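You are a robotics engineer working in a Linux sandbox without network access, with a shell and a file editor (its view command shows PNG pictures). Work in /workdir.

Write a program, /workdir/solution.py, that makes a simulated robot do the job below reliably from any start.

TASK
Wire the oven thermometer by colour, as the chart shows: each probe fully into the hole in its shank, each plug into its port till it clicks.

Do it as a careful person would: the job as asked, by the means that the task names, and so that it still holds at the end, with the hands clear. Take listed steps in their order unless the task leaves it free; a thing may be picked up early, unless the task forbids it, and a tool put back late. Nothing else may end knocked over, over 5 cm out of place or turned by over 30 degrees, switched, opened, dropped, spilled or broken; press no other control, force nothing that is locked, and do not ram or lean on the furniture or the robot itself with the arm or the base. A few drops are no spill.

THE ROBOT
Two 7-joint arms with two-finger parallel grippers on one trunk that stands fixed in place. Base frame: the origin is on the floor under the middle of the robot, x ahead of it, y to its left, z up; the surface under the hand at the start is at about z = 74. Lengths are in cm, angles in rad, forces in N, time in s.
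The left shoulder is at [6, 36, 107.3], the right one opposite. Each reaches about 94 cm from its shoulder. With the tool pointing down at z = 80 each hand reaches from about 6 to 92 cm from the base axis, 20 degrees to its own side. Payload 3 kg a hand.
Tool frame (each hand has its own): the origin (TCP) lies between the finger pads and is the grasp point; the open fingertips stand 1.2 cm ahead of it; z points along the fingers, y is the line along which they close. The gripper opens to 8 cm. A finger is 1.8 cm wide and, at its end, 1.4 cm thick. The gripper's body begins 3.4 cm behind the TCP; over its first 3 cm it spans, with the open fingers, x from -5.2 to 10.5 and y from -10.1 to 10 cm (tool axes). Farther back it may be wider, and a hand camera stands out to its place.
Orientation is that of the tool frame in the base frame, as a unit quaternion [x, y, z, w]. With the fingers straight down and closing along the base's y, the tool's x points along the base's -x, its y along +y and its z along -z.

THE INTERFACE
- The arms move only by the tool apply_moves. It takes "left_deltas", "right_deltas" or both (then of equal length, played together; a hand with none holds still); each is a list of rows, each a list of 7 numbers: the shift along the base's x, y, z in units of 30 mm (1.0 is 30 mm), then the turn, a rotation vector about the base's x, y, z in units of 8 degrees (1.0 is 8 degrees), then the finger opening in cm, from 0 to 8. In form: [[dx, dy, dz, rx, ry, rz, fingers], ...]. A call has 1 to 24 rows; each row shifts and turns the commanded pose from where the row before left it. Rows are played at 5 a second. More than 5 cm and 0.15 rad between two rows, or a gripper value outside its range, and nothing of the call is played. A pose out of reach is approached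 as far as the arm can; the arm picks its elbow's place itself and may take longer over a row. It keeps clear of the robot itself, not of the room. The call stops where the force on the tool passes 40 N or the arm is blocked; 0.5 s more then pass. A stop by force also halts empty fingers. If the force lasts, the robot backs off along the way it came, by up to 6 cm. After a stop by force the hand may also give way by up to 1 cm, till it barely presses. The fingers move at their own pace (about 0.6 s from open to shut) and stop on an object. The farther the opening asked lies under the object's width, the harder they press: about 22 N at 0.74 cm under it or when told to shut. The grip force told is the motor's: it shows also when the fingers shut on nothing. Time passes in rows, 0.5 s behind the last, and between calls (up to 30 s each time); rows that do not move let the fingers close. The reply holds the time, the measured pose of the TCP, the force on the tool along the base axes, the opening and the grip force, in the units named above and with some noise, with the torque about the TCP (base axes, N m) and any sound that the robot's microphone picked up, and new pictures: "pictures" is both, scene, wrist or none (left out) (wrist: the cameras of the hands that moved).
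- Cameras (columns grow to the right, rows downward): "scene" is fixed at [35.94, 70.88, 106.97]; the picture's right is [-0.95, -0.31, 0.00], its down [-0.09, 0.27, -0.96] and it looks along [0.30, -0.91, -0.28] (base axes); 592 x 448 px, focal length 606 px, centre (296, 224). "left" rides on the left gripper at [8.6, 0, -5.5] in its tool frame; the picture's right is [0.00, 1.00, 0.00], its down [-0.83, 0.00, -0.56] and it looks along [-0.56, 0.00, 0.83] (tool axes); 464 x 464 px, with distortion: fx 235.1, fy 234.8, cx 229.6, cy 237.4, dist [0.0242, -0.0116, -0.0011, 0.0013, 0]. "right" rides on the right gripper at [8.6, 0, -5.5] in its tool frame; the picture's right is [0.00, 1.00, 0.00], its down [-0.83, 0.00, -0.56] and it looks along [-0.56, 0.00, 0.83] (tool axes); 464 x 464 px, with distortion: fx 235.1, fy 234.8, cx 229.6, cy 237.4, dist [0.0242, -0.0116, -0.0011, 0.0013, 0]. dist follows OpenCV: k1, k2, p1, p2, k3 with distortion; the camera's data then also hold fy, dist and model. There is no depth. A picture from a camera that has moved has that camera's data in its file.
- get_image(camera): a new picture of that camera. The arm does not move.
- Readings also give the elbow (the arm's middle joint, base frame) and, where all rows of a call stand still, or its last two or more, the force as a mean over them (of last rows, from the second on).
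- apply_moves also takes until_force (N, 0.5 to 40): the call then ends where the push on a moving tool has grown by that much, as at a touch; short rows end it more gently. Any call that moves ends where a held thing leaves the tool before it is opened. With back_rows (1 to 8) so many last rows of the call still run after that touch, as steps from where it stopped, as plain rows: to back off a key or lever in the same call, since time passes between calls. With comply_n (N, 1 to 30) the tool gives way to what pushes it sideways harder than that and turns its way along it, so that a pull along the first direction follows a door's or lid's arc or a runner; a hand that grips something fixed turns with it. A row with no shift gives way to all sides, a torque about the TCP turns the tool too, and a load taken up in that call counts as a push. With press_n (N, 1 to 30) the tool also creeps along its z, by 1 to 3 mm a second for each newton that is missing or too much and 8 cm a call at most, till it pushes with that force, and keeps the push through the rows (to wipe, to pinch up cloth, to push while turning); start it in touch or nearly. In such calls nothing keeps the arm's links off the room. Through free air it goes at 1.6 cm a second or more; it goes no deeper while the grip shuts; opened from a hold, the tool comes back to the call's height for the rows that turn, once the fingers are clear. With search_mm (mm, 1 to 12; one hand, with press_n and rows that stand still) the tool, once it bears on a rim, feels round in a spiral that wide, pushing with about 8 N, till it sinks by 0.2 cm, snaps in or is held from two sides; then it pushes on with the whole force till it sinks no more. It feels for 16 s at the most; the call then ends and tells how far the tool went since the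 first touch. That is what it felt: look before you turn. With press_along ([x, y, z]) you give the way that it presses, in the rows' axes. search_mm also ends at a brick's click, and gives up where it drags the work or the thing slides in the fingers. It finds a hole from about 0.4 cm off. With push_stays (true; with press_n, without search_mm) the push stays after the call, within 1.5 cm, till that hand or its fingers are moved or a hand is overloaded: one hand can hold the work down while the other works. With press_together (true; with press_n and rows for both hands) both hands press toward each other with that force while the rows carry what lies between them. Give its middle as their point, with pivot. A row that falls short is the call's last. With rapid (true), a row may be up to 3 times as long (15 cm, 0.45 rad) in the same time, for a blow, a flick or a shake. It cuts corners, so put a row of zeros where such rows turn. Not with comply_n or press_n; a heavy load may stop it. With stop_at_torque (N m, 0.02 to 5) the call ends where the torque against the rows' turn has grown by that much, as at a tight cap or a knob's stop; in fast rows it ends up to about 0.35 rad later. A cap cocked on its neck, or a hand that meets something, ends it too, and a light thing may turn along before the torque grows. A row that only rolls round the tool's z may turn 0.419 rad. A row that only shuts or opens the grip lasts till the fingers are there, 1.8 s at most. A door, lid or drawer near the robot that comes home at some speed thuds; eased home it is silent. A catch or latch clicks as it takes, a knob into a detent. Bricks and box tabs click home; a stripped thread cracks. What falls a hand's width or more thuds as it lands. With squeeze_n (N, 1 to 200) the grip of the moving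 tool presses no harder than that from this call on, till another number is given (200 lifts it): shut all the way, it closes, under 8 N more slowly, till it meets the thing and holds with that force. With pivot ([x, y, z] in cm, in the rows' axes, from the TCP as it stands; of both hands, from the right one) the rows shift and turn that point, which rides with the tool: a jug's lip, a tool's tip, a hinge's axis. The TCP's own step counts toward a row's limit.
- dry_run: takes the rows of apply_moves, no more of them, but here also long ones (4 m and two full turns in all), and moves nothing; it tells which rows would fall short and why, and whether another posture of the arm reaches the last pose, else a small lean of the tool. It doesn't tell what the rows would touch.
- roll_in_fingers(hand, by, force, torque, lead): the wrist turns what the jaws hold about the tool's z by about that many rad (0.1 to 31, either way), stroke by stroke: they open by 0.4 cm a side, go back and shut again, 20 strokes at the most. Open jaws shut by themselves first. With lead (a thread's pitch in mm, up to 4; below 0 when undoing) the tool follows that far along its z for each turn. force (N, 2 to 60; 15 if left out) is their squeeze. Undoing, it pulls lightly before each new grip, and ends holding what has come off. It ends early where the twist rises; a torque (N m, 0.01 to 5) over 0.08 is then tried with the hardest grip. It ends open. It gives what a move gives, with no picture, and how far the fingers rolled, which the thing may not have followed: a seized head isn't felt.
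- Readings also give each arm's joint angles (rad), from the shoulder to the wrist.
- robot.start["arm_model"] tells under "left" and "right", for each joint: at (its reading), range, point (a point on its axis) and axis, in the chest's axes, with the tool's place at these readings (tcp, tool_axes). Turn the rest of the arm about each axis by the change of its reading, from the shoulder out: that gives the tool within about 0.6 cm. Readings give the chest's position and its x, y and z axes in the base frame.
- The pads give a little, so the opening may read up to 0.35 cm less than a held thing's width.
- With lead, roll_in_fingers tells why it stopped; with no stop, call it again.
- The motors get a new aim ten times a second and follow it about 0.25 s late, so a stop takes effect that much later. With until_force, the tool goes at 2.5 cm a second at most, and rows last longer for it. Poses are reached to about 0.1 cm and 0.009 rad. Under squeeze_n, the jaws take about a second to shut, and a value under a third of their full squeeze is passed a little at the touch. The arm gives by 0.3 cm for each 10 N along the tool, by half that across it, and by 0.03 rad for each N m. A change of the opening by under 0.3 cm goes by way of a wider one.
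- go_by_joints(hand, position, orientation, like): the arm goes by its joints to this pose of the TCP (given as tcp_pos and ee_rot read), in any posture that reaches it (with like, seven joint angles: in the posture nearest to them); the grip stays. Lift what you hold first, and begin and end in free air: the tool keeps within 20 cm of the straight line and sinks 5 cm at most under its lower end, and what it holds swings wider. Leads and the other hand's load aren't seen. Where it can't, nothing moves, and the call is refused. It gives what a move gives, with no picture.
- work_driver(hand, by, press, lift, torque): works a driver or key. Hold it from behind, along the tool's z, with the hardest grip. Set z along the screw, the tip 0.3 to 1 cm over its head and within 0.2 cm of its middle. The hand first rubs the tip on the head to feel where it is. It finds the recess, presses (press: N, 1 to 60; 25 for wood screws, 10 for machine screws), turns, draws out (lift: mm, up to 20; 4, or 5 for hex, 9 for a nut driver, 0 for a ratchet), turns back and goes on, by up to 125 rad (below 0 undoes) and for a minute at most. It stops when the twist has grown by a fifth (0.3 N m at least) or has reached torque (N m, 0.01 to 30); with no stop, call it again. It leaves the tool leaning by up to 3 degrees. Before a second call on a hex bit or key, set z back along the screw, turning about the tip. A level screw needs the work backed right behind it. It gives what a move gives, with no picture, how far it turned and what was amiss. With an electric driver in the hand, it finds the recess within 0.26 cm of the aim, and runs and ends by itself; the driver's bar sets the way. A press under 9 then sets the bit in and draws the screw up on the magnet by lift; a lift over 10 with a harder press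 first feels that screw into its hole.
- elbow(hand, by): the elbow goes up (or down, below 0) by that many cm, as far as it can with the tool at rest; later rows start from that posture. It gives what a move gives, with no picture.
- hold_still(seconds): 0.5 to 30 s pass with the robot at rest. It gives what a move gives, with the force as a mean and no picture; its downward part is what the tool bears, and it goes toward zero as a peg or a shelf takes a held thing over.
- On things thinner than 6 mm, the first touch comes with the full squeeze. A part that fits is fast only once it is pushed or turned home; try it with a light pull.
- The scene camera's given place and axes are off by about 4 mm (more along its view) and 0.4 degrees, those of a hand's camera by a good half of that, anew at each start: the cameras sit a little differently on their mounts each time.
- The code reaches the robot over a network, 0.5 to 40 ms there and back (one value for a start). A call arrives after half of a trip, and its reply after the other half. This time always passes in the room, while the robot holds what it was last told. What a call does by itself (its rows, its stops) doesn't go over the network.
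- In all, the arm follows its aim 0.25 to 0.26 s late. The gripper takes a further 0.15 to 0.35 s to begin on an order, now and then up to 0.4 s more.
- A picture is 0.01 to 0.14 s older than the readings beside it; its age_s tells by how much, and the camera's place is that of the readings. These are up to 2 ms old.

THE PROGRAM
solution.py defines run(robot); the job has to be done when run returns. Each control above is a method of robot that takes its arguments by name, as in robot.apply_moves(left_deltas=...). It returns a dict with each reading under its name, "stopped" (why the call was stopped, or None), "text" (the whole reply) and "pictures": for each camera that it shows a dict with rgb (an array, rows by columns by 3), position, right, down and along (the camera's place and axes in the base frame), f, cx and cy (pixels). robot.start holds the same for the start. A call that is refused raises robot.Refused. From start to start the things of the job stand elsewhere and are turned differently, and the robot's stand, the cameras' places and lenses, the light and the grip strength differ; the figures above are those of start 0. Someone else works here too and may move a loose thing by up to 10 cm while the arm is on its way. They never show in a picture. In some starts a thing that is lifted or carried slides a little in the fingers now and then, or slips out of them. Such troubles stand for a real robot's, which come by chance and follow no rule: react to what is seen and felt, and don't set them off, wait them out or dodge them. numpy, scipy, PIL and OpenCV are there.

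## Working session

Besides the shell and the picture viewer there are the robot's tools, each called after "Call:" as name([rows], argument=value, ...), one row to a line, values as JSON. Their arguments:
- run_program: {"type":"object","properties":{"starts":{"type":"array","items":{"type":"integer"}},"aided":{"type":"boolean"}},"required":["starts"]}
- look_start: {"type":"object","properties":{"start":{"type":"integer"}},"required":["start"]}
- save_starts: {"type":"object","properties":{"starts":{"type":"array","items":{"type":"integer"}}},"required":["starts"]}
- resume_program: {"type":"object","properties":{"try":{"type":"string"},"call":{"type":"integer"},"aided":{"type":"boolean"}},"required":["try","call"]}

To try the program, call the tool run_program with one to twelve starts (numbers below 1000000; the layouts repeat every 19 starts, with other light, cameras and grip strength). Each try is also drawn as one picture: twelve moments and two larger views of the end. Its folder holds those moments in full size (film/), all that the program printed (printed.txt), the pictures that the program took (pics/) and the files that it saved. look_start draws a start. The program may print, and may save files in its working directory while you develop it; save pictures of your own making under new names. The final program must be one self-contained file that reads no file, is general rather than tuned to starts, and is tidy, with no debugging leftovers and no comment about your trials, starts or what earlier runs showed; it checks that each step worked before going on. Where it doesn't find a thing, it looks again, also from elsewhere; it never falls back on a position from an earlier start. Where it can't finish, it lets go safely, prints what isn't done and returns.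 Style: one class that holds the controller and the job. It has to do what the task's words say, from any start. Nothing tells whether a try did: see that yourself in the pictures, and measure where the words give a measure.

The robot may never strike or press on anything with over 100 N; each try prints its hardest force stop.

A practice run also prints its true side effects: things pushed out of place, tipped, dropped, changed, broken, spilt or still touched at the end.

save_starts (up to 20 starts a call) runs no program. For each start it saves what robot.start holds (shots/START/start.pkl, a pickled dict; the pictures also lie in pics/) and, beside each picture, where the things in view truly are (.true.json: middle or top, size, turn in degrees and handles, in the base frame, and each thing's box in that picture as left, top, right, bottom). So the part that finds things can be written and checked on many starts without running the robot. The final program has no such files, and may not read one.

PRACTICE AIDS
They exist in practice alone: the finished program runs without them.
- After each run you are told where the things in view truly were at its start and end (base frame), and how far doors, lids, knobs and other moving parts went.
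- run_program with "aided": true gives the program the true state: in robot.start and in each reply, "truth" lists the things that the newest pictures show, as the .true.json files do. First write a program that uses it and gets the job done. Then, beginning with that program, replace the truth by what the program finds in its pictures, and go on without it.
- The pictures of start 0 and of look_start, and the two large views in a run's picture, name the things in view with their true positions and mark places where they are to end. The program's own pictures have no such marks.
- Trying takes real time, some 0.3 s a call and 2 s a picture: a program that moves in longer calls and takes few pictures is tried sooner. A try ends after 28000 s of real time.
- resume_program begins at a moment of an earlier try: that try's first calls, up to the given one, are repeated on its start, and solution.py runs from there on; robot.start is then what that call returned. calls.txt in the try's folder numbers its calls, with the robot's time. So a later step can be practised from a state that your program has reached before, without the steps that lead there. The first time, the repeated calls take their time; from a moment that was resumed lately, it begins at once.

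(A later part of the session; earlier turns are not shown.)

```bash
cd /workdir && cat /tmp/w/src_036/d_job.py | head -520
```

```text
# ----------------------------------------------------------------------------------------------------- the hand

def box_points(xs, ys, zs):
    return np.array(list(itertools.product(xs, ys, zs)), float)


def finger_points(opening):
    parts = [box_points((-wide, 0, wide), side * (opening / 2 + np.array([0, thick / 2, thick])), [z])
             for side in (-1, 1) for wide, thick, z in ((0.9, 1.45, 1.2), (0.9, 1.5, -0.4), (1.1, 2.1, -1.9))]
    return np.vstack(parts)


BODY_POINTS = np.vstack([
    box_points((-1.9, 0, 1.9), np.linspace(-10.1, 10.1, 25), [-3.4]),
    box_points((-2.7, 2.7), np.linspace(-10.1, 10.1, 25), [-5.0]),
    box_points((-3.2, 3.2), np.linspace(-10.1, 10.1, 21), (-7.0, -9.0)),
    box_points((-5.2, -4), (-1.5, 0, 1.5), (-4.5, -6.3, -8.1)),
    *(box_points([x], (-2.1, -0.7, 0.7, 2.1), [z]) for x, z in ((9.6, -4.9), (11, -6.9), (7.6, -6.2), (5.5, -7))),
    *(heading(np.arange(0, 360, 20.0)) * 6 - UP * z for z in (12, 15, 18, 21, 24, 27))])


def hand_points(pose, opening, carried=()):
    return pose[0] + np.vstack([finger_points(opening), BODY_POINTS, *carried]) @ tool_axes(pose[1], pose[2]).T


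def other_hand(hand):
    return HANDS[1 - HANDS.index(hand)]


def wrist_turns_to(hand, yaw):
    return -185 < yaw * SIDE[hand] < 90


def between(start, end, share):
    """A pose is the TCP's place, its yaw and its tilt."""
    return tuple(a + share * (b - a) for a, b in zip(start, end))


def at_height(pose, height):
    return np.array([*pose[0][:2], height]), pose[1], pose[2]


def drawn_back(pose):
    """The pose from which the fingers are just clear of what they held."""
    return pose[0] - 6 * tool_axes(pose[1], pose[2])[:, 2], pose[1], pose[2]


def in_tool(peg, tcp, axes):
    return changed(peg, shoulder=(peg.shoulder - tcp) @ axes, way=peg.way @ axes)


def box_distance(points, middle, back, half):
    """Signed distance to a level box whose first axis lies along `back`."""
    local = np.abs((points - middle) @ np.column_stack([back, np.cross(UP, back), UP])) - half
    return np.linalg.norm(np.maximum(local, 0), axis=-1) + np.minimum(local.max(-1), 0)


def segment_distance(points, start, end):
    span = end - start
    share = np.clip((points - start) @ span / (span @ span + 1e-9), 0, 1)
    return np.linalg.norm(points - start - share[..., None] * span, axis=-1)


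# ------------------------------------------------------------------------------------------------------- the job

class Wiring:
    """Moves the hands, keeps track of what lies where, and does the job."""

    LEAN = 45
    OPEN = 2.5  # the opening with which the fingers come down around a peg
    TAKE_BEHIND = {"probe": 3.0, "plug": 1.9}  # how far behind its shoulder a peg is taken
    ACROSS = 48  # with the fingers turned farther outward than this, the arm lies across the other's way
    HOVER = 4.0  # the tip's height over the socket while the cameras look
    SLACK = 2.5  # how far a standing probe's cord may be drawn
    BARE = {"probe": 1.7, "plug": 1.2}  # how far around a socket no other cord may lie
    MAP_STEP = 0.25

    def __init__(self, robot):
        self.robot = robot
        self.reading = robot.start
        self.opening = {hand: 8.0 for hand in HANDS}
        self.yaw = {hand: 0.0 for hand in HANDS}
        self.mount = {hand: np.zeros(6) for hand in HANDS}
        self.table = 74.0
        self.ports = self.holes = None  # by colour: the middle of the socket's mouth
        self.seated = {}  # by colour and kind: whether the peg in that socket is surely home
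        self.lying = {}  # by colour and kind: the loose peg as last seen
        self.taken = None  # the peg in the fingers, as it lay before
        self.failed_pinches = []
        self.snapped = False
        self.map_grid = self.clutter = self.cords = self.clutter_gap = self.cord_gap = None

    # ------------------------------------------------------------------------------------------------ moving

    def tcp(self, hand):
        return np.array(self.reading[hand + "_tcp_pos"], float)

    def axes(self, hand):
        return Rotation.from_quat(self.reading[hand + "_ee_rot"]).as_matrix()

    def pose(self, hand):
        """The TCP's place, its yaw (counted on past half a turn) and its tilt."""
        axes = self.axes(hand)
        yaw = self.yaw[hand] + wrapped(yaw_of(axes[:, 1]) - 90 - self.yaw[hand])
        return self.tcp(hand), yaw, float(np.degrees(np.arctan2(axes[:, 2] @ heading(yaw), -axes[2, 2])))

    def rows(self, hand, poses, step, turn):
        """Rows that lead from where the hand is through these poses."""
        last, place, axes = self.pose(hand), self.tcp(hand), self.axes(hand)
        rows = []
        for pose in poses:
            angle = np.hypot(pose[1] - last[1], pose[2] - last[2])
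            count = int(np.ceil(max(distance(pose[0], last[0]) / step, angle / turn, 1)))
            for share in np.arange(1, count + 1) / count:
                next_place, yaw, tilt = between(last, pose, share)
                next_axes = tool_axes(yaw, tilt)
                turn_by = Rotation.from_matrix(next_axes @ axes.T).as_rotvec(degrees=True)
                rows.append([float(v) for v in (*(next_place - place) / 3, *turn_by / 8, self.opening[hand])])
                place, axes = next_place, next_axes
            last = pose
        return rows

    def send(self, hand, rows, **options):
        self.reading = self.robot.apply_moves(**{hand + "_deltas": rows}, **options)
        self.yaw[hand] = self.pose(hand)[1]
        self.snapped |= any("heard" in line and "snap" in line for line in self.reading["text"].splitlines())
        return self.reading

    def rest(self, hand, count=1, **options):
        return self.send(hand, [[0.0] * 6 + [float(self.opening[hand])]] * count, **options)

    def move(self, hand, *poses, step=2.6, turn=7.0, **options):
        """Goes through the poses; tells whether the hand arrived."""
        rows = self.rows(hand, poses, step, turn)
        for first in range(0, len(rows), 22):
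            if self.send(hand, rows[first:first + 22], **options)["stopped"]:
                "until_force" in options or dev("stopped", hand, poses[-1], self.tcp(hand), self.reading["stopped"][:160])  # DEV
                return False
        place, yaw, tilt = self.pose(hand)
        if not (distance(place, poses[-1][0]) < 0.6 and np.hypot(yaw - poses[-1][1], tilt - poses[-1][2]) < 4):  # DEV
            dev("short", hand, poses[-1], self.pose(hand), self.reading[hand + "_joint angles"])  # DEV
        return distance(place, poses[-1][0]) < 0.6 and np.hypot(yaw - poses[-1][1], tilt - poses[-1][2]) < 4

    def shift(self, hand, by, **options):
        place, yaw, tilt = self.pose(hand)
        return self.move(hand, (place + by, yaw, tilt), **options)

    def grip(self, hand, opening, **options):
        self.opening[hand] = opening
        return self.rest(hand, 2, **options)[hand + "_grip_width"]

    def holds(self, hand):
        return self.opening[hand] == 0 and self.reading[hand + "_grip_width"] > 0.12

    def force(self, hand):
        return np.array(self.reading[hand + "_contact_force"], float)

    def high(self, pose):
        """The pose raised to the height at which the hand and what it holds pass over everything."""
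        return at_height(pose, max(pose[0][2], self.table + 17.5))

    def way_to(self, hand, pose):
        return [self.high(self.pose(hand)), self.high(pose), pose]

    def travel(self, hand, pose, **options):
        self.park(other_hand(hand))
        return self.move(hand, *self.way_to(hand, pose), **options)

    def reaches(self, hand, poses):
        for step in (10, 20, 40):
            rows = self.rows(hand, poses, step, 3 * step)
            if len(rows) <= 24:
                break
        try:
            text = self.robot.dry_run(**{hand + "_deltas": rows})["text"]
        except self.robot.Refused:
            return False
        if "every row is in reach" not in text:  # DEV
            dev("unreached", hand, poses[-1], text[:230])  # DEV
        return "every row is in reach" in text

    def within_arm(self, hand, pose):
        """A quick test of whether the arm is long enough for the pose."""
        shoulder = np.array(self.robot.start["chest position"]) + [6, 36 * SIDE[hand], 0]
        axes = tool_axes(pose[1], pose[2])
        wrist = pose[0] - 20.7 * axes[:, 2]
        back = shoulder - wrist
        level = back - axes[:, 2] * (back @ axes[:, 2])
        return 27 < np.linalg.norm(back - 8.8 * unit(level)) < 70

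    def park(self, hand):
        """Takes the hand out of the other's way, with the arm in the posture it had at the start. A move by the
        joints swings wide, so it begins only high over everything."""
        middle = self.row()[0][1] if self.ports else 0.0
        place = np.array([52, middle + 33 * SIDE[hand], self.table + 27])
        if distance(self.tcp(hand), place) < 2:
            return
        for share in (1, 0.6, 0.2):
            over, yaw, tilt = self.high(self.pose(hand))
            self.move(hand, (over, share * yaw, tilt), (place, 0, 0))
            if self.tcp(hand)[2] > over[2] - 1:
                break
        else:
            return
        home = self.robot.start[hand + "_joint angles"]
        if np.abs(np.subtract(self.reading[hand + "_joint angles"], home)).max() > 1.3:
            dev("posture", hand, self.reading[hand + "_joint angles"])  # DEV
            try:
                self.reading = self.robot.go_by_joints(hand=hand, position=[float(v) for v in place],
                                                       orientation=[0.0, 1.0, 0.0, 0.0], like=list(home))
                self.yaw[hand] = 0.0
            except self.robot.Refused:
                pass

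    # ----------------------------------------------------------------------------------------------- looking

    def look(self, hand):
        reply = self.rest(hand, pictures="wrist")
        dev_view(self, hand, reply)  # DEV
        return make_view(reply["pictures"][hand], self.tcp(hand), self.axes(hand), reply[hand + "_grip_width"],
                         self.mount[hand])

    def view_pose(self, hand, target, yaw, tilt, away):
        """The pose that has the target a little above the picture's middle, leaning otherwise if out of reach."""
        poses = []
        for lean in tilt + np.array(sorted(range(-20, 46, 3), key=lambda ease: abs(ease - 1))) - 1:
            axes = tool_axes(yaw, lean)
            sight = axes @ CAMERA_AXES @ unit([0, -0.12, 1])
            poses.append((target - sight * away - axes @ CAMERA_PLACE, yaw, lean))
        fit = (pose for pose in poses if self.within_arm(hand, pose) and self.within_arm(hand, self.high(pose))
               and pose[0][2] > min(poses[0][0][2] - 1, self.table + 13))
        return next(fit, None)

    def look_at(self, hand, target, yaw, tilt, away):
        poses = (self.view_pose(hand, target, turned, tilt, away) for turned in (yaw, yaw / 2, 0, -30 * SIDE[hand]))
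        pose = next((pose for pose in poses if pose), None)
        if pose:
            self.travel(hand, pose)
        return self.look(hand)

    def row(self):
        """The middle of the row of ports, and the level direction from the thermometer's display toward it."""
        middle, yaw, _ = row_pose(by_colour(self.ports))
        return middle, heading(yaw - 90)

    def tin(self):
        """The middle of the row of holes, and the level direction from the holes toward the bones."""
        middle, yaw, _ = row_pose(by_colour(self.holes))
        return middle, heading(yaw - 90)

    def socket(self, colour, kind):
        return (self.holes if kind == "probe" else self.ports)[colour]

    def find_thermometer(self):
        for hand in HANDS:
            view = make_view(self.robot.start["pictures"][hand], self.tcp(hand), self.axes(hand), 8, self.mount[hand])
            self.ports = self.ports or find_ports(view, self.table)
        for hand in HANDS:
            for x, y in ((60, 8), (48, 16), (66, 22)):
                if not self.ports:
                    view = self.look_at(hand, np.array([x, y * SIDE[hand], self.table]), 0, -15, 32)
                    self.ports = find_ports(view, self.table)
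        return bool(self.ports)

    def calibrate(self):
        """Looks at ports and holes from several sides with both hands, to place them and the cameras exactly."""
        views = {hand: [] for hand in HANDS}
        holes = None
        for hand in HANDS:
            for yaw, tilt, away in ((0, -12, 21), (-70, -34, 22), (-100, 0, 20), (-40, 15, 19), (30, 10, 21),
                                    (55, -35, 22)):
                middle, back = self.row()
                view = self.look_at(hand, middle + back * (2 if tilt < -20 else 5), yaw * SIDE[hand], tilt, away)
                views[hand].append(view)
                if holes is None:
                    self.ports = find_ports(view, self.table) or self.ports
                    holes = find_holes(view, self.table, self.ports)
        fit = holes is not None and fit_mounts(views, self.ports, name_holes(sum(views.values(), []), holes))
        if fit:
            self.mount, self.ports, self.holes = fit
            self.table = self.row()[0][2] - PORT_HEIGHT
            dev_calibrated(self)  # DEV
        return bool(fit)

    def update_sockets(self, view):
        """Places the ports and the free holes anew from a view from above; gives those that it could place."""
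        ports = find_ports(view, self.table) or self.ports
        places, clear = (np.array(part) for part in zip(*(fit_disc(view, colour, ports[colour]) for colour in COLOURS)))
        seen = set()
        if (clear > 0.5).sum() >= 2:
            ranks = row_pose(by_colour(ports))[2]
            weight = (clear ** 4 * (clear > 0.5))[:, None]
            middle, way = np.linalg.lstsq(np.column_stack([np.ones(4), ranks - 1.5]) * weight, places * weight, None)[0]
            self.ports = dict(zip(COLOURS, row_places(middle, yaw_of(way), ranks)))
            seen = {(colour, "plug") for colour in COLOURS}
        for colour in COLOURS:
            if (colour, "probe") not in self.seated:
                place, quality = fit_hole(view, self.holes[colour], 1.8)
                if quality <= HOLE_MATCH:
                    place, quality = fit_hole(view, find_moved_hole(view, colour, self.holes, self.tin()[1]), 0.5)
                if quality > HOLE_MATCH:
                    self.holes[colour] = place
                    seen.add((colour, "probe"))
        return seen

    def check_sockets(self, hand, wanted):
        """Looks from above till these sockets are placed anew; tells whether they are."""
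        wanted = set(wanted)
        for yaw, away in ((0, 22), (-35, 24), (30, 30)):
            if wanted:
                middle, back = self.row()
                wanted -= self.update_sockets(self.look_at(hand, middle + back * 4, yaw * SIDE[hand], -14, away))
        return not wanted

    def update_map(self, view):
        """Notes where the view shows something other than the bare table: bulky clutter, and cords or pegs."""
        if self.map_grid is None:
            self.map_grid = level_grid([*self.row()[0][:2], self.table + 0.3], 60, self.MAP_STEP)
            self.clutter = np.zeros(self.map_grid.shape[:2], bool)
            self.cords = np.zeros((*self.clutter.shape, len(COLOURS)), bool)
        grid = self.map_grid
        seen = (sample(view, view.seen, grid) > 0.99) & (unit(view.eye - grid)[..., 2] > 0.55)
        warmth = cv2.GaussianBlur(sample(view, view.warmth, grid), (0, 0), 1.5)
        tints = np.stack([sample(view, view.tint[colour], grid) for colour in COLOURS], -1)
        tint = tints.max(-1)
        foreign = seen & ((warmth < 0.25 * np.median(warmth[seen])) | (tint > 0.5))
        bulky = cv2.morphologyEx(foreign.astype(np.uint8), cv2.MORPH_OPEN, np.ones((10, 10), np.uint8)) > 0
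        thin = cv2.morphologyEx(tint, cv2.MORPH_TOPHAT, np.ones((9, 9), np.uint8)) > 0.14
        self.clutter[seen], self.cords[seen] = bulky[seen], (thin[..., None] & (tints == tint[..., None]))[seen]
        self.clutter &= self.known_distance(grid + UP) > 5.5
        self.clutter_gap, self.cord_gap = (
            cv2.distanceTransform((~mask).astype(np.uint8), cv2.DIST_L2, 5) * self.MAP_STEP
            for mask in (self.clutter, self.cords.any(-1)))

    def on_map(self, layer, points):
        cells = np.clip(np.round((points - self.map_grid[0, 0]) / self.MAP_STEP).astype(int), 0, len(layer) - 1)
        return layer[cells[..., 1], cells[..., 0]]

    def look_alikes(self, colour):
        """Places of things in this colour that are no lying pegs."""
        tie = self.holes[colour] + self.tin()[1] * TIE_DISTANCE + UP * (TIE_HEIGHT - HOLE_HEIGHT)
        standing = [self.socket(colour, kind) + UP * height for kind in KINDS if (colour, kind) in self.seated
                    for height in (1, GRIP[kind] - 0.5)]
        return [self.ports[colour], tie, *standing]

    def note_pegs(self, view, middle, mistaken):
        """Notes the loose pegs that the view shows."""
        for key, peg in list(self.lying.items()):
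            if sample(view, view.seen, peg.shoulder + np.outer([1, -5], peg.way)).min() > 0.5:
                del self.lying[key]
        hole_middle, back = self.tin()
        for colour in COLOURS:
            if all((colour, kind) in self.seated for kind in KINDS):
                continue
            for peg in find_pegs(view, colour, self.table + RADIUS, middle, 32):
                place, key = grip_middle(peg), (colour, peg.kind)
                ends = peg.shoulder + np.outer([0.5, -GRIP[peg.kind] - 0.5], peg.way)
                if (key in self.seated or (place - hole_middle) @ back > 14
                        or any(segment_distance(other, view.eye, place) < 1.5 for other in self.look_alikes(colour))
                        or any(distance(other[:2], place[:2]) < 2 for other in mistaken)
                        or sample(view, view.seen, ends).min() < 0.5):
                    continue
                peg.rating -= 0.25 * (self.on_map(self.clutter_gap, place) < 1)
                peg.rating -= 0.2 * (self.known_distance(place) < 0.5)
                if peg.rating > (self.lying[key].rating if key in self.lying else 0.42):
                    self.lying[key] = peg

    def search(self, hand, colour, kind, mistaken):
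        """Looks over the table for the peg, first on the hand's own side, then farther afield."""
        for x, y in ((1, 20), (-10, 14), (12, 17), (3, 0), (0, 34), (0, -18)):
            middle = np.array([self.row()[0][0] + x, self.tin()[0][1] + y * SIDE[hand], self.table])
            looker = hand if y >= 0 else other_hand(hand)
            self.opening[looker] = 8.0
            view = self.look_at(looker, middle, 0, -22, 29)
            self.update_map(view)
            self.lying.pop((colour, kind), None)
            self.note_pegs(view, middle, mistaken)
            dev_map(self, view)  # DEV
            if (colour, kind) in self.lying:
                return self.lying[colour, kind]
        return None

    def sight(self, hand, colour, kind, expected):
        """Finds the peg, first where it is expected, and places it exactly. Gives it and a view of it, or Nones."""
        mistaken = []
        for _ in range(5):
            expected = expected or self.search(hand, colour, kind, mistaken)
            if expected is None:
                break
            peg, view = self.inspect(self.nearest_hand(hand, expected), expected)
            if peg:
                self.lying[colour, kind] = peg
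                self.update_map(view)
                return peg, view
            dev("mistaken", colour, kind, expected.shoulder, expected.rating)  # DEV
            mistaken.append(grip_middle(expected))
            expected = None
        return None, None

    def nearest_hand(self, hand, peg):
        return hand if (peg.shoulder[1] - self.row()[0][1]) * SIDE[hand] > -8 else other_hand(hand)

    def inspect(self, hand, peg):
        """Places the peg exactly from near by. Gives it, or None where it isn't there, and a view of it."""
        if self.known_distance(peg.shoulder + np.outer(np.linspace(1, -GRIP[peg.kind] - 1, 5), peg.way)).min() > 0.9:
            if self.can_take(hand, peg, 0.5):
                self.opening[hand] = self.OPEN
                place, yaw, tilt = self.take_pose(peg)
                self.travel(hand, (place + UP * 4, yaw, tilt))
                view = self.look(hand)
            else:
                view = self.look_at(hand, grip_middle(peg), 0, -22, 20)
            for seen in find_pegs(view, peg.colour, self.table + RADIUS, grip_middle(peg), 12):
                if seen.kind == peg.kind and seen.rating > 0.72:
                    return seen, view
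        return self.inspect_in_depth(hand, peg)

    def inspect_in_depth(self, hand, peg):
        """Places a peg that may lie on something from two views, one on either side of it."""
        middle, still = grip_middle(peg), np.zeros(3)
        self.opening[hand] = 8.0
        views = [self.look_at(hand, middle + unit(np.cross(UP, peg.way)) * aside, 0, -25, 23) for aside in (-5, 5)]
        found = []
        for height in self.table + RADIUS + np.array([0, 0.8, 1.6, 2.4, 3.2, 4.2, 5.2, 6.2]):
            for guess in find_pegs(views[0], peg.colour, height, middle, 7)[:2]:
                turns = [(still, UP * 0.5), (still, np.cross(UP, guess.way) * 0.6)]
                free = [(axis, still) for axis in np.eye(3)] + turns
                found += [refine_peg(views, changed(guess, kind=kind), free, 0.45) for kind in KINDS]
        best = max((one for one in found if one.kind == peg.kind), key=lambda one: one.rating, default=None)
        dev("depth", best and (best.rating, best.shoulder, best.way, dev_error(best)))  # DEV
        if best is None or best.rating < 0.5 or any(
                one.rating > best.rating + 0.05 and axis_distance(best, grip_middle(one)) < 0.8 for one in found):
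            return None, views[0]
        flat = self.refit_flat(views, best)
        return (flat if flat.rating > best.rating - 0.06 else best), views[0]

    def refit_flat(self, views, peg):
        """Places the peg anew, taken to lie flat on the table near where it was."""
        flat = changed(peg, way=unit(peg.way * [1, 1, 0]), shoulder=np.array([*peg.shoulder[:2], self.table + RADIUS]))
        still = np.zeros(3)
        return refine_peg(views, flat, [((1, 0, 0), still), ((0, 1, 0), still), (still, UP * 0.5)], 0.25)

    @staticmethod
    def intruders(view, peg, spots, start, end):
        """For spots along the peg's axis: how plainly cords and other pegs show on a patch as wide as a finger, between
        these two distances to the peg's left. The values of each patch are in rising order."""
        side = unit(np.cross(UP, peg.way))
        along = np.asarray(spots, float)[:, None, None] + np.linspace(-1.05, 1.05, 15)[:, None]
        across = np.linspace(start, end, 23)
        points = peg.shoulder + along[..., None] * peg.way + across[:, None] * side
        bulk = np.select([along > 0.5, along > -GRIP[peg.kind] - 0.6], [METAL_RADIUS, RADIUS + 0.3], 0.55)
        own = (np.abs(across) < bulk) | (along < -GRIP[peg.kind] - RELIEF)
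        seen = sample(view, cv2.erode(view.seen, np.ones((7, 7), np.uint8)), points) > 0.5
        shown = [sample(view, thin_tint(view, colour, peg.shoulder), points) * (seen & ~(own & (colour == peg.colour)))
                 for colour in COLOURS]
        return np.sort(np.max(shown, 0).reshape(len(along), -1))

    def crowding(self, view, peg, spots, opening):
        """For each spot: how plainly something else shows between pads that are this far apart."""
        return self.intruders(view, peg, spots, -opening / 2, opening / 2)[:, -6]

    def underfoot(self, view, peg, spots, opening):
        """For each spot: how plainly something wider than a cord shows where a finger would come down."""
        return np.max([self.intruders(view, peg, spots, side * opening / 2, side * (opening / 2 + 1.45))[:, -100]
                       for side in (-1, 1)], 0)

    # ---------------------------------------------------------------------------------------------- planning

    def known_distance(self, points):
        """Distance to the thermometer, the tin's rim, the shanks, the standing pegs and the chart behind the tin."""
        middle, back = self.row()
        gaps = [box_distance(points, middle - back * 1.7 - UP * 1.6, back, [3.75, 6.75, 1.6])]
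        middle, back = self.tin()
        height = points[..., 2] - self.table
        outline = box_distance(points * [1, 1, 0], middle * [1, 1, 0] + back * 2.8, back, [8.6, 14.3, 50])
        gaps.append(np.hypot(outline, np.maximum(height - 2.6, 0)) - 0.3)
        for hole in self.holes.values():
            core = hole - UP * 2.75
            gaps += [segment_distance(points, core - back * 0.9, core + back * 2.5) - 2.75,
                     segment_distance(points, core, core + back * 9) - 1.4]
        for colour, kind in self.seated:
            foot = self.socket(colour, kind)
            gaps.append(segment_distance(points, foot, foot + UP * (GRIP[kind] + RELIEF)) - RADIUS)
        gaps.append(np.maximum(13.5 + 0.15 * height - (points - middle) @ back,
                               np.abs((points - middle) @ np.cross(UP, back)) - 23))
        return np.min(gaps, 0)

    def clearance(self, pose, opening, peg, clutter=True, carried=()):
        """The least gap between the hand, with the points that it carries, and all on the table but this peg."""
        points = hand_points(pose, opening, carried)
        gap = self.known_distance(points).min()
        if clutter:
            over = np.maximum(points[:, 2] - self.table - 3.3, 0)
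            gap = min(gap, np.hypot(self.on_map(self.clutter_gap, points), over).min())
        for key, other in self.lying.items():
            if key != (peg.colour, peg.kind):
                gap = min(gap, axis_distance(other, points).min() - RADIUS + 0.3)
        return gap

    def room_between(self, start, end, held):
        """The least gap on the straight way between two poses, with a peg in the fingers."""
        carried = held.shoulder + np.outer(np.linspace(-GRIP[held.kind] - RELIEF, METAL[held.kind], 8), held.way)
        return min(self.clearance(between(start, end, share), 2 * RADIUS, held, carried=carried)
                   for share in np.linspace(0, 1, 12))

    def take_pose(self, peg):
        """The leaning pose in which the flat peg is taken to be set in."""
        place = peg.shoulder - peg.way * self.TAKE_BEHIND[peg.kind]
        return np.array([*place[:2], self.table + 1.57]), yaw_of(-peg.way), -self.LEAN

    def can_take(self, hand, peg, room):
        pose = self.take_pose(peg)
        return (-100 < pose[1] * SIDE[hand] < 60 and self.within_arm(hand, self.high(pose))
                and self.within_arm(hand, pose) and self.clearance(pose, self.OPEN, peg) > room)

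    def strain(self, plug, tail):
        """How much a move of the plug's tail to this place risks pulling at a shank that its cord has caught on."""
        hole, back, now = self.holes[plug.colour], self.tin()[1], tail_of(plug)
        risks = []
```

```bash
cd /workdir && sed -n 520,1084p src/d_job.py
```

```text
        risks = []
        for other in self.holes.values():
            if distance(other, hole) < 1.5 * HOLE_PITCH and distance(other, now) < distance(hole, now) + 0.1:
                for catch in (other, other + back * 9 - UP * 3):
                    free = CORD - 3 - distance(catch, hole + UP * 5)
                    before, after = distance(catch, now), distance(catch, tail)
                    risks.append(0.25 * max(0, after - before) + 1.5 * max(0, after - max(before, free)))
        return max(risks)

    def tug(self, peg, place):
        """By how much this move would pull at the standing probes near by, if one's cord were caught with the peg."""
        near = [hole for colour, hole in self.holes.items()
                if (colour, "probe") in self.seated and distance(hole, self.holes[peg.colour]) < 1.5 * HOLE_PITCH]
        return max([0] + [distance(hole, place.shoulder) - distance(hole, peg.shoulder) for hole in near])

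    def leashed(self, peg, place):
        """Where to end a move to this place, so that a cord caught with the peg still has slack."""
        rest = 1 - self.SLACK / max(self.tug(peg, place), self.SLACK)
        way = heading(yaw_of(place.way) + rest * wrapped(yaw_of(peg.way) - yaw_of(place.way)))
        return changed(place, shoulder=place.shoulder + rest * (peg.shoulder - place.shoulder) * [1, 1, 0], way=way)

    def in_the_way(self, peg, start, end):
        """How nearly the peg's cord, running from start to end, would lie over the other loose pegs."""
        return sum(max(0, 1 - segment_distance(grip_middle(other), start, end) / 3)
                   for key, other in self.lying.items() if key != (peg.colour, peg.kind))

    def dragging(self, peg, place):
        """How much of the other cords the peg and its own would sweep sideways. A pull at a standing probe can roll
        its shank, so the cords of those count most."""
        anchor = tail_of(peg) - peg.way * 10
        lines = (np.vstack([np.linspace(tip_of(one), tail_of(one), 8), np.linspace(tail_of(one), anchor, 9)[1:]])
                 for one in (peg, place))
        swept = np.linspace(*lines, 25)
        areas = np.abs(np.cross(*np.gradient(swept, axis=(0, 1)))[..., 2])
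        weights = [(colour != peg.colour) * (0.8 if (colour, "probe") in self.seated else 0.25) for colour in COLOURS]
        return float((areas * (self.on_map(self.cords, swept) @ weights)).sum())

    def moving_cost(self, hand, peg, place):
        """Favours a short move that leaves the cord straight behind the peg, on the hand's own side."""
        old, new = tail_of(peg), tail_of(place)
        anchor = old - peg.way * 10
        aside = (place.shoulder - self.row()[0])[1] * SIDE[hand]
        cost = 0.2 * distance(new, old) + 0.3 * max(0, 10 - distance(new, anchor)) + 3 * self.in_the_way(peg, old, new)
        cost += (wrapped(yaw_of(place.way) - yaw_of(new - anchor)) / 35) ** 2 + 0.3 * max(0, 38 - place.shoulder[0])
        cost += self.dragging(peg, place) + 0.3 * max(0, 10 - aside)
        return cost + (self.strain(peg, new) if peg.kind == "plug" and (peg.colour, "probe") in self.seated else 0)

    def free_places(self, hand, peg, penalties=(), sprung=0.0):
        """For each heading, the best place where the peg lies clear and well for the hand, also if its cord turns it
        a little, or by as much as it has `sprung` before. The penalties are functions of the place."""
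        middle = self.row()[0]
        bed = box_points(np.arange(-GRIP[peg.kind] - RELIEF - 1, METAL[peg.kind] + 0.5, 0.8), (-1.2, 0, 1.2), [0])
        places = []
        for yaw in np.array([-75, -55, -35, -15, 5, 25]) * SIDE[hand]:
            way = -heading(yaw)
            spread = bed @ np.array([way, np.cross(UP, way), UP])
            options = []
            for x, y in itertools.product(np.arange(-21, 8, 1.5), np.arange(-8, 36, 1.5)):
                shoulder = np.array([middle[0] + x, middle[1] + y * SIDE[hand], self.table + RADIUS])
                gap = min(self.on_map(layer, shoulder + spread).min() for layer in (self.cord_gap, self.clutter_gap))
                if gap > 0.2:
                    place = changed(peg, shoulder=shoulder, way=way)
                    cost = self.moving_cost(hand, peg, place) + 3 * max(0, 1 - gap)
                    options.append((cost + sum(penalty(place) for penalty in penalties), place))
            places += itertools.islice(
                ((cost, place) for cost, place in sorted(options, key=lambda option: option[0])
                 if self.known_distance(place.shoulder + spread).min() > 1
                 and self.within_arm(self.nearest_hand(hand, peg), (place.shoulder, 0, 0))
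                 and all(self.can_take(hand, changed(place, way=-heading(yaw + turn)), room)
                         for turn, room in ((0, 1.2), (-12, 0.4), (12, 0.4), (sprung, 0.4)))), 1)
        return sorted(places, key=lambda option: option[0])

    # ---------------------------------------------------------------------------------------------- handling

    def lower(self, hand, pose, force=4.0):
        """Goes the last way down to the pose, gently; gives how far above it the hand ended."""
        place, yaw, tilt = pose
        if self.tcp(hand)[2] > place[2] + 1.6:
            self.move(hand, (place + UP * 1.2, yaw, tilt), step=0.5, until_force=force + 2)
        if self.tcp(hand)[2] < place[2] + 1.6:
            self.move(hand, pose, step=0.2, until_force=force)
        return self.tcp(hand)[2] - place[2]

    def back_away(self, hand):
        """Opens the fingers a little and rises."""
        if self.opening[hand] < self.OPEN:
            self.grip(hand, self.OPEN)
        self.shift(hand, UP * 4, step=1.3)

    def pinches(self, hand, peg, view):
        """Ways to pinch the peg from above, by its grip or its metal, the best first. Fingers that close a little askew
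        turn the peg; a cord that lies close beside it is caught with it."""
        parts = (np.arange(0.1 - GRIP[peg.kind], 0, 0.3), 2.2), (np.arange(1.1, METAL[peg.kind] + 0.1, 0.3), 1.5)
        spots, openings, crowding, underfoot = np.hstack([
            [spots, np.full(len(spots), opening), self.crowding(view, peg, spots, opening),
             self.underfoot(view, peg, spots, opening)] for spots, opening in parts])
        dev("crowding", crowding.round(1), underfoot.round(1))  # DEV
        best = {}
        for (spot, opening, caught, blocked), turn, skew, tilt in itertools.product(
                zip(spots, openings, crowding > 0.4, underfoot > 0.35),
                range(-360, 361, 180), (0, 15, -15), (0, 20, -20)):
            place, way = peg.shoulder + peg.way * spot, Rotation.from_rotvec(UP * skew, degrees=True).apply(peg.way)
            cost = 4 * caught + 5 * blocked + 2 * np.max(crowding * np.exp(-np.abs(spots - spot) / 1.5))
            cost += 5 * sum(distance(place, failed) < 0.9 for failed in self.failed_pinches)
            cost += 0.15 * abs(spot + GRIP[peg.kind] / 2) + 0.6 * (spot > 0) + abs(skew) / 8
            tips = max(place[2] - (0.26 if caught else 0.36) - abs(tilt) / 120, self.table + 0.1)
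            reach = 1.2 * np.cos(np.radians(tilt)) + 0.9 * abs(np.sin(np.radians(tilt)))
            pose = np.array([*place[:2], tips + reach]), yaw_of(-peg.way) + turn + skew, tilt
            if wrist_turns_to(hand, pose[1]) and self.within_arm(hand, pose):
                gap = self.clearance(pose, opening, peg, clutter=False)
                cost += abs(pose[1]) / 120 + abs(tilt) / 30 + 6 * max(0, 0.7 - gap)
                if (turn, tilt) not in best or cost < best[turn, tilt].cost:
                    best[turn, tilt] = SimpleNamespace(
                        cost=cost, spot=spot, opening=float(opening), pose=pose, caught=caught, place=place,
                        peg=changed(peg, shoulder=place - way * spot, way=way))
        return sorted(best.values(), key=lambda pinch: pinch.cost)

    def plan_move(self, hand, mover, peg, view, shunned, least, sprung):
        """The best pinch that the mover reaches, the pose in which it lays the peg down, and the peg's new place."""
        pinches = self.pinches(mover, peg, view)
        penalties = [lambda place: 3 * max(0, least - distance(place.shoulder, shunned))]
        snagged = any(axis_distance(peg, failed) < 1 for failed in self.failed_pinches)
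        if snagged or pinches and pinches[0].caught:
            penalties.append(lambda place: 0.7 * self.tug(peg, place))
        plans = []
        for pinch, (cost, place), more in itertools.product(pinches, self.free_places(hand, peg, penalties, sprung),
                                                            (0, -360, 360)):
            place = self.leashed(pinch.peg, place) if snagged or pinch.caught else place
            turn = wrapped(yaw_of(place.way) - yaw_of(pinch.peg.way)) + more
            above = pinch.pose[0][2] - pinch.place[2] + 0.06
            down = place.shoulder + place.way * pinch.spot + UP * above, pinch.pose[1] + turn, pinch.pose[2]
            if abs(turn) < 240 and wrist_turns_to(mover, down[1]):
                cost += 6 * max(0, 0.7 - self.clearance(down, pinch.opening, peg, clutter=False))
                plans.append((pinch.cost + cost + (abs(down[1]) + abs(turn)) / 120, pinch, down, place))
        for _, pinch, down, place in sorted(plans, key=lambda plan: plan[0])[:12]:
            if self.reaches(mover, [*self.way_to(mover, pinch.pose), at_height(down, down[0][2] + 4), down]):
                return pinch, down, place
        dev("no plan", len(plans))  # DEV
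        return None

    def relocate(self, hand, peg, view, shunned, least, sprung=0.0):
        """Pinches the peg from above and lays it down ready for this hand, if possible at least this far from the
        shunned point. Gives the new place, or None."""
        mover = self.nearest_hand(hand, peg)
        plan = self.plan_move(hand, mover, peg, view, shunned, least, sprung)
        if plan is None:
            return None
        pinch, down, place = plan
        pose, self.opening[mover] = pinch.pose, pinch.opening
        laid = (self.travel(mover, at_height(pose, pose[0][2] + 4)) and self.lower(mover, pose) < 0.3
                and self.grip(mover, 0.0, comply_n=12) > 0.12)
        dev("relocate", pinch.spot, pose, down, laid, self.reading[mover + "_grip_width"])  # DEV
        pinch.caught and dev("CAUGHT")  # DEV
        if laid:
            held = in_tool(pinch.peg, pose[0], tool_axes(pose[1], pose[2]))
            for lift, room in ((1.8, 0.5), (4, 1.2), (7, 1.5), (11, 2), (16, 0)):
                over = [at_height(end, pose[0][2] + lift) for end in (pose, down)]
                if self.room_between(*over, held) > room:
                    break
            dev("lift", lift)  # DEV
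            self.taken = peg
            self.move(mover, *over, at_height(down, min(over[1][0][2], down[0][2] + 3)), step=1.2)
            laid = self.holds(mover) and self.lower(mover, down, 3.0) < 1
        if not laid:
            self.failed_pinches.append(pinch.place)
        self.back_away(mover)
        return place if laid else None

    def take(self, hand, peg):
        """Takes the flat peg with the leaning hand; gives how it lies in the tool frame, or None."""
        pose = self.take_pose(peg)
        self.opening[hand] = self.OPEN
        above = at_height(pose, pose[0][2] + 4)
        there = distance(self.tcp(hand), above[0]) < 1.5 or self.travel(hand, above)
        if there and self.lower(hand, pose) < 0.22 and 1.0 < self.grip(hand, 0.0) < 1.4:
            peg = self.refit_flat([self.look(hand)], peg)
            held = in_tool(peg, self.tcp(hand), self.axes(hand))
            shoulder, way = held.shoulder, held.way
            dev("took", self.reading[hand + "_grip_width"], peg.rating, shoulder, way, dev_error(peg))  # DEV
            if peg.rating > 0.5 and abs(shoulder[1]) < 0.25 and abs(way[1]) < 0.08:
                return changed(peg, shoulder=shoulder * [1, 0, 1], way=unit(way * [1, 0, 1]))
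        dev("take failed", self.tcp(hand) - pose[0], self.reading[hand + "_grip_width"])  # DEV
        self.back_away(hand)
        return None

    def fetch(self, hand, colour, kind):
        """Finds the peg, frees it if need be and takes it; gives how it lies in the tool frame, or None."""
        laid, failed = None, False
        for _ in range(7):
            peg, view = self.sight(hand, colour, kind, laid)
            if peg is None:
                break
            spots = np.linspace(-GRIP[kind] - 1, 0.45 - self.TAKE_BEHIND[kind], 4)
            crowded = self.crowding(view, peg, spots, 2.8).max() > 0.4
            flat = abs(peg.way[2]) < 1e-3 and abs(peg.shoulder[2] - self.table - RADIUS) < 1e-3
            handy = flat and self.nearest_hand(hand, peg) == hand and self.can_take(hand, peg, 0.4)
            dev("found", colour, kind, 0, peg.rating, peg.shoulder, yaw_of(-peg.way), dev_error(peg), "crowding", self.crowding(view, peg, spots, 2.8), "flat", flat, "handy", handy)  # DEV
            if handy and not crowded and not failed and self.reaches(hand, [self.take_pose(peg)]):
                held = self.take(hand, peg)
                if held:
                    return held
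                laid, failed = None, True
            else:
                sprung = np.clip(1.3 * wrapped(yaw_of(peg.way) - yaw_of(laid.way)), -60, 60) if laid else 0.0
                laid, failed = self.relocate(hand, peg, view, peg.shoulder, 8 if crowded else 3, sprung), False
        return None

    def uncover(self, hand, colour, kind):
        """Draws leads away by a loose end where their cords lie or arch around this socket, so that its peg neither
        pinches nor pins them. A red cord is not told from the meat."""
        socket = self.socket(colour, kind)
        ends = [(owner, other, next(end for end in KINDS if (other, end) not in self.seated))
                for owner, colours in self.shares() for other in colours
                if other != colour and (other, "plug") not in self.seated and (other, kind) != ("red", "probe")]
        for _ in range(3 if ends else 0):
            self.opening[hand] = 8.0
            view = self.look_at(hand, socket, 0, -20, 22)
            over = [end for end in ends if cord_over(view, end[1], socket, self.BARE[kind])]
            dev("uncover", colour, over)  # DEV
            peg, view = self.sight(*over[0], None) if over else (None, None)
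            if peg is None:
                break
            if kind == "probe":
                self.relocate(over[0][0], peg, view, socket, distance(socket, peg.shoulder) + 8)
            else:
                self.relocate(over[0][0], peg, view, peg.shoulder, 12)

    def spread(self, hand, colour):
        """Moves a plug away that lies so near its probe's hole that the slack of the cord would come down on it."""
        hole, plug = self.holes[colour], self.lying.get((colour, "plug"))
        if plug and distance(plug.shoulder, hole) < 17:
            plug, view = self.sight(hand, colour, "plug", plug)
< truncated lines 233-286 >
...     dev("carry", height - self.table, yaw, lane)  # DEV
                arrived = self.move(hand, *path, hover, step=2.2)
                return yaw if arrived and self.reading[hand + "_grip_width"] > 0.9 else None
        return None

    def shed_cord(self, hand, held, yaw, view):
        """Gets the peg's own cord clear of the socket, where the grip would pinch it: by turning the hand, and with an
        outer probe by coming in anew. Gives the heading, or None if the peg was lost, and the hand's newest view."""
        socket = self.socket(held.colour, held.kind)
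        aside = cord_aside(view, held.colour, socket)
        if self.is_outer_probe(held):
            side, ahead = SIDE[hand], yaw_of(self.tin()[1])
            gap = 1.45
            ways = [(yaw + turn * side, ahead - slant * side, [14, 10, 6]) for turn, slant in ((18, 60), (32, 85))]
        else:
            side = 1 if aside > 0 else -1
            gap = 0.95
            ways = [(yaw + 18 * (side * wanted - aside),) for wanted in (2.1, 3.1, -2.1)]
        tried = [(abs(aside), yaw)]
        for way in ways:
            if tried[-1][0] < gap:
                yaw = self.approach(hand, held, *way)
                if yaw is None:
                    return None, view
                view = self.look(hand)
                tried.append((abs(cord_aside(view, held.colour, socket)), yaw))
                dev("shed", tried)  # DEV
        return (yaw, view) if max(tried) == tried[-1] else (self.approach(hand, held, max(tried)[1]), self.look(hand))

    def draw_out(self, hand, held):
        """Lifts the peg a little; draws a probe forward, out from under any cord that lies across its own."""
        start = at_height(self.pose(hand), self.tcp(hand)[2] + 1.8)
        ends = [(start[0] - heading(start[1]) * far, *start[1:]) for far in (7, 5, 3) if held.kind == "probe"]
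        clear = (end for end in ends
                 if self.within_arm(hand, self.high(end)) and self.room_between(start, end, held) > 0.5)
        self.move(hand, start, *itertools.islice(clear, 1), step=1.0)

    def side_view(self, hand, held):
        """A view of the held peg from the side, taken by the other hand, which then goes away again; or None."""
        watcher = other_hand(hand)
        target = self.tcp(hand) + self.axes(hand) @ held.shoulder
        holder = hand_points(self.pose(hand), 2 * RADIUS)
        start = self.pose(watcher)
        self.opening[watcher] = 8.0
        for turn, away in itertools.product((115, 102, 125, 90, 78, 68), (26, 29, 32)):
            yaw = self.pose(hand)[1] + turn * SIDE[hand]
            rise = np.radians(min({"probe": 22, "plug": 13}[held.kind], turn - 60))
            eye = target + away * (UP * np.sin(rise) - heading(yaw) * np.cos(rise))
            pose = eye - tool_axes(yaw, 24) @ CAMERA_PLACE, yaw, 24
            path = [self.high(pose), pose]
            way = [between(start, path[0], share) for share in np.linspace(0, 1, 8)] + [pose]
            gap = min(cdist(hand_points(on_way, 8), holder).min() for on_way in way)
            if gap > 3.5 and self.clearance(pose, 8, held) > 2 and self.reaches(watcher, path):
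                dev("watch", away, turn, gap)  # DEV
                view = self.look(watcher) if self.move(watcher, *path) else None
                self.park(watcher)
                return view
        dev("no watcher")  # DEV
        return None

    def refit_held(self, hand, own, aside, held):
        """How the peg lies in the fingers now, or None if it has slipped too far to be set in."""
        tcp, axes = self.tcp(hand), self.axes(hand)
        before = changed(held, shoulder=tcp + axes @ held.shoulder, way=axes @ held.way)
        aside and dev_watch(self, hand, held)  # DEV
        peg = aside and fit_held(own, aside, before)
        dev("fitheld", peg and (peg.rating, peg.outline, np.degrees(np.arcsin(np.cross(before.way, peg.way) @ axes[:, 1])), (tip_of(peg) - tip_of(before)) @ np.column_stack([np.cross(axes[:, 1], UP), axes[:, 1], UP]), dev_error(peg)))  # DEV
        if peg and peg.rating > 0.4 and peg.outline > 0.08:
            turn = np.degrees(distance(peg.way, before.way))
            way = unit(before.way + trust(turn, {"probe": 1, "plug": 4}[held.kind]) * (peg.way - before.way))
            peg = changed(peg, way=way, shoulder=peg.shoulder + (peg.way - way) * METAL[held.kind] / 2)
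        else:
            peg = refine_peg([own], before, [(before.way, np.zeros(3))], 0.4)
        held = in_tool(peg, tcp, axes)
        pitch = np.degrees(np.arctan2(held.way[0], held.way[2]))
        behind = held.shoulder @ held.way
        dev("held", peg.rating, pitch, behind, self.reading[hand + "_grip_width"])  # DEV
        return held if peg.rating > 0.08 and -14 < pitch - self.LEAN < 9 and behind > 1.55 else None

    def recheck_socket(self, view, colour, kind, least, error):
        """Corrects the socket's place if the view, with its usual error, shows it this clearly; tells if it did."""
        known = self.socket(colour, kind)
        place, quality = fit_hole(view, known, 1.2) if kind == "probe" else fit_disc(view, colour, known)
        dev("socket", quality, place - known)  # DEV
        if quality > least:
            known += (place - known) * trust(distance(place, known), error)
        return quality > least

    def aim(self, hand, held, yaw):
        """Brings the tip to just over its socket; tells whether it got there without touching anything."""
        place, yaw, tilt = self.over_socket(held, yaw, 0.3)
        if not self.move(hand, (place + UP * 0.3, yaw, tilt), step=0.5, until_force=4):
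            return False
        for _ in range(3):
            self.move(hand, (place, yaw, tilt), until_force=4)
            if np.linalg.norm(self.tip_offset(hand, held)[:2]) < 0.03:
                break
        dev("aimed", self.tip_offset(hand, held))  # DEV
        return True

    def push(self, hand, deep, force, step=0.2):
        """Goes down by at most this much, till the tool pushes with this force; tells whether it met that force."""
        self.shift(hand, -UP * deep, step=step, until_force=float(max(force - self.force(hand)[2], 2)))
        return bool(self.reading["stopped"])

    def enter(self, hand, held, feel):
        """Lowers the tip into its socket, feeling round by this many mm if it meets the rim; tells whether it is in."""
        probe = held.kind == "probe"
        self.push(hand, self.tip_offset(hand, held)[2] + 1.4, 6 if probe else 3, 0.15)
        depth = -self.tip_offset(hand, held)[2]
        dev("met", self.tip_offset(hand, held)[:2], depth, self.force(hand))  # DEV
        if depth > (0.9 if probe else 0.36):
            return True
        if feel and depth > -0.2:
            self.rest(hand, 5, press_n=13, press_along=[0, 0, -1], search_mm=feel)
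            dev("searched", self.tip_offset(hand, held)[:2], -self.tip_offset(hand, held)[2], self.snapped, self.force(hand))  # DEV
        return self.snapped or (1.0 if probe else 0.55) < -self.tip_offset(hand, held)[2] < METAL[held.kind] + 0.5

    def press_home(self, hand, held):
        """Presses the peg down till it snaps in, at last with a higher grip; tells whether it is in its socket.
        One that slides in lightly and then balks just short of its seat may have a cord under it, and does not count
        as surely home."""
        def short():
            return self.tip_offset(hand, held)[2] + METAL[held.kind]

        resisted = balked = False
        for attempt, force in enumerate((15, 21, 26)):
            if short() > (0.15 if self.snapped else -0.85) and not (self.snapped and resisted):
                resisted = self.push(hand, short() + 0.9, force) or self.force(hand)[2] > 4
                balked |= attempt == 0 and not self.snapped and 0.12 < short() < 0.32
                dev("pushed", self.tip_offset(hand, held)[:2], -self.tip_offset(hand, held)[2], self.snapped, self.force(hand))  # DEV
        if resisted and not self.snapped:
            self.ease_off(hand)
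            self.grip(hand, 2.0)
            self.shift(hand, UP * 0.6)
            self.grip(hand, 0.0)
            self.push(hand, 1.6, 26)
            dev("regripped", self.tip_offset(hand, held), self.snapped, self.force(hand))  # DEV
        if resisted or self.snapped:
            self.seated[held.colour, held.kind] = self.snapped and short() < 0.15 and not balked
            self.socket(held.colour, held.kind)[:2] += self.tip_offset(hand, held)[:2]
        return resisted or self.snapped

    def set_in(self, hand, held):
        """Carries the held peg to its socket and presses it in; tells whether it is in."""
        self.draw_out(hand, held)
        self.snapped = False
        colour, kind = held.colour, held.kind
        feels = {"probe": [0, 0, 0, 2], "plug": [3, 4, 4]}[kind]
        way, placed = self.way_in(hand, held), False
        while feels:
            yaw = self.approach(hand, held, *way)
            if yaw is None:
                break
            own, aside = self.look(hand), self.side_view(hand, held)
            held = self.refit_held(hand, own, aside, held)
            yaw, own = self.shed_cord(hand, held, yaw, own) if held else (None, own)
            if yaw is None:
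                break
            seen = (self.recheck_socket(own, colour, kind, 0.7, 0.045)
                    or aside is not None and self.recheck_socket(aside, colour, kind, 0.6, 0.2)
                    or self.recheck_socket(own, colour, kind, 0.5, 0.2))
            if not (seen or placed):
                way, placed = self.way_in(hand, held), True
                if not self.check_sockets(hand, [(colour, kind)]):
                    break
            elif self.aim(hand, held, yaw) and self.enter(hand, held, feels[0]) and self.press_home(hand, held):
                return True
            else:
                self.shift(hand, UP * (self.HOVER - self.tip_offset(hand, held)[2]), step=1.0)
                way, placed, feels = way[:1], False, feels[1:]
        return False

    def ease_off(self, hand):
        """Gives way till the hand no longer presses on anything."""
        for _ in range(3):
            self.rest(hand, 2)
            dev("ease", self.force(hand))  # DEV
            if np.linalg.norm(self.force(hand)) < 3:
                break
            axes = self.axes(hand)
            give = axes @ (self.force(hand) @ axes * [0.015, 0.015, 0.03])
            self.send(hand, [[*map(float, give / 3), 0.0, 0.0, 0.0, self.opening[hand]]])

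    def let_go(self, hand):
        """Leaves the seated peg backward along the fingers."""
        self.ease_off(hand)
        self.grip(hand, 2.3)
        self.move(hand, drawn_back(self.pose(hand)), step=1.2)

    def put_down(self, hand):
        """Lays what the hand holds flat again, in a free place near where it was."""
        if self.holds(hand):
            places = self.free_places(hand, self.taken)
            place, yaw, tilt = self.take_pose(places[0][1] if places else self.taken)
            self.travel(hand, (place + UP * 5, yaw, tilt), step=2.0)
            self.lower(hand, (place + UP * 0.05, yaw, tilt), 2.0)
        self.back_away(hand)

    # ------------------------------------------------------------------------------------------ the whole job

    def connect(self, hand, colour, kind):
        self.uncover(hand, colour, kind)
        if kind == "probe":
            self.spread(hand, colour)
        held = self.fetch(hand, colour, kind)
        if held is None:
            return
        self.taken = self.lying.pop((colour, kind))
        if self.set_in(hand, held):
            self.let_go(hand)
        else:
            self.put_down(hand)
        dev("RESULT", colour, kind, (colour, kind) in self.seated, bool(self.seated.get((colour, kind))))  # DEV

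    def shares(self):
        """Each hand with its two colours, the inner one first."""
        order = sorted(COLOURS, key=lambda colour: self.holes[colour][1])
        return ("left", order[2:]), ("right", order[1::-1])

    def wire(self):
        """Sets in the pegs that are still loose: the probes from the outside inward, then the plugs the other way."""
        for kind, (hand, colours) in itertools.product(KINDS, self.shares()):
            loose = [colour for colour in colours if (colour, kind) not in self.seated]
            if loose and self.seated:
                self.opening[hand] = 8.0
                self.check_sockets(hand, [(colour, kind) for colour in loose])
            for colour in loose[::-1] if kind == "probe" else loose:
                for _ in range(3):
                    if (colour, kind) not in self.seated and (kind == "probe" or (colour, "probe") in self.seated):
                        self.connect(hand, colour, kind)

    def review(self):
        """Looks whether the pegs stand in their sockets. Counts those as loose again whose sockets show empty."""
        unseen = set(self.seated)
        for yaw, hand in itertools.product((-15, -45, 15), HANDS[::-1]):
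            if unseen:
                self.opening[hand] = 8.0
                middle, back = self.row()
                view = self.look_at(hand, middle + back * 4 + UP * 2, yaw * SIDE[hand], 22, 29)
                unseen = {key for key in unseen if not stands(view, *key, self.socket(*key))}
                dev("review", sorted(unseen))  # DEV
        for key in unseen:
            if self.recheck_socket(self.look_at("left", self.socket(*key), 0, -5, 22), *key, HOLE_MATCH, 0.2):
                del self.seated[key]
        return unseen

    def report(self, unseen):
        faults = []
        for kind, colour in itertools.product(KINDS, COLOURS):
            if (colour, kind) not in self.seated:
                faults.append(f"the {colour} {kind} is not in")
            elif not self.seated[colour, kind]:
                faults.append(f"the {colour} {kind} is in, but may not be fully home")
            elif (colour, kind) in unseen:
                faults.append(f"the {colour} {kind} snapped home, but was not seen standing at the end")
        print("Not done: " + "; ".join(faults) + "." if faults else "Done: all four probes and plugs are in.")

    def work(self):
        if not (self.find_thermometer() and any(self.calibrate() for _ in range(3))):
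            print("Not done: the thermometer and the shanks were not found; nothing was wired.")
            return
        unseen = set()
        try:
            for _ in range(2):
                self.wire()
                unseen = self.review()
                if len(self.seated) == len(KINDS) * len(COLOURS):
                    break
        except self.robot.Refused as refusal:
            print("The robot refused a move:", refusal)
            for hand in HANDS:
                self.put_down(hand)
        for hand in HANDS:
            self.park(hand)
        self.report(unseen)


def run(robot):
    Wiring(robot).work()
```

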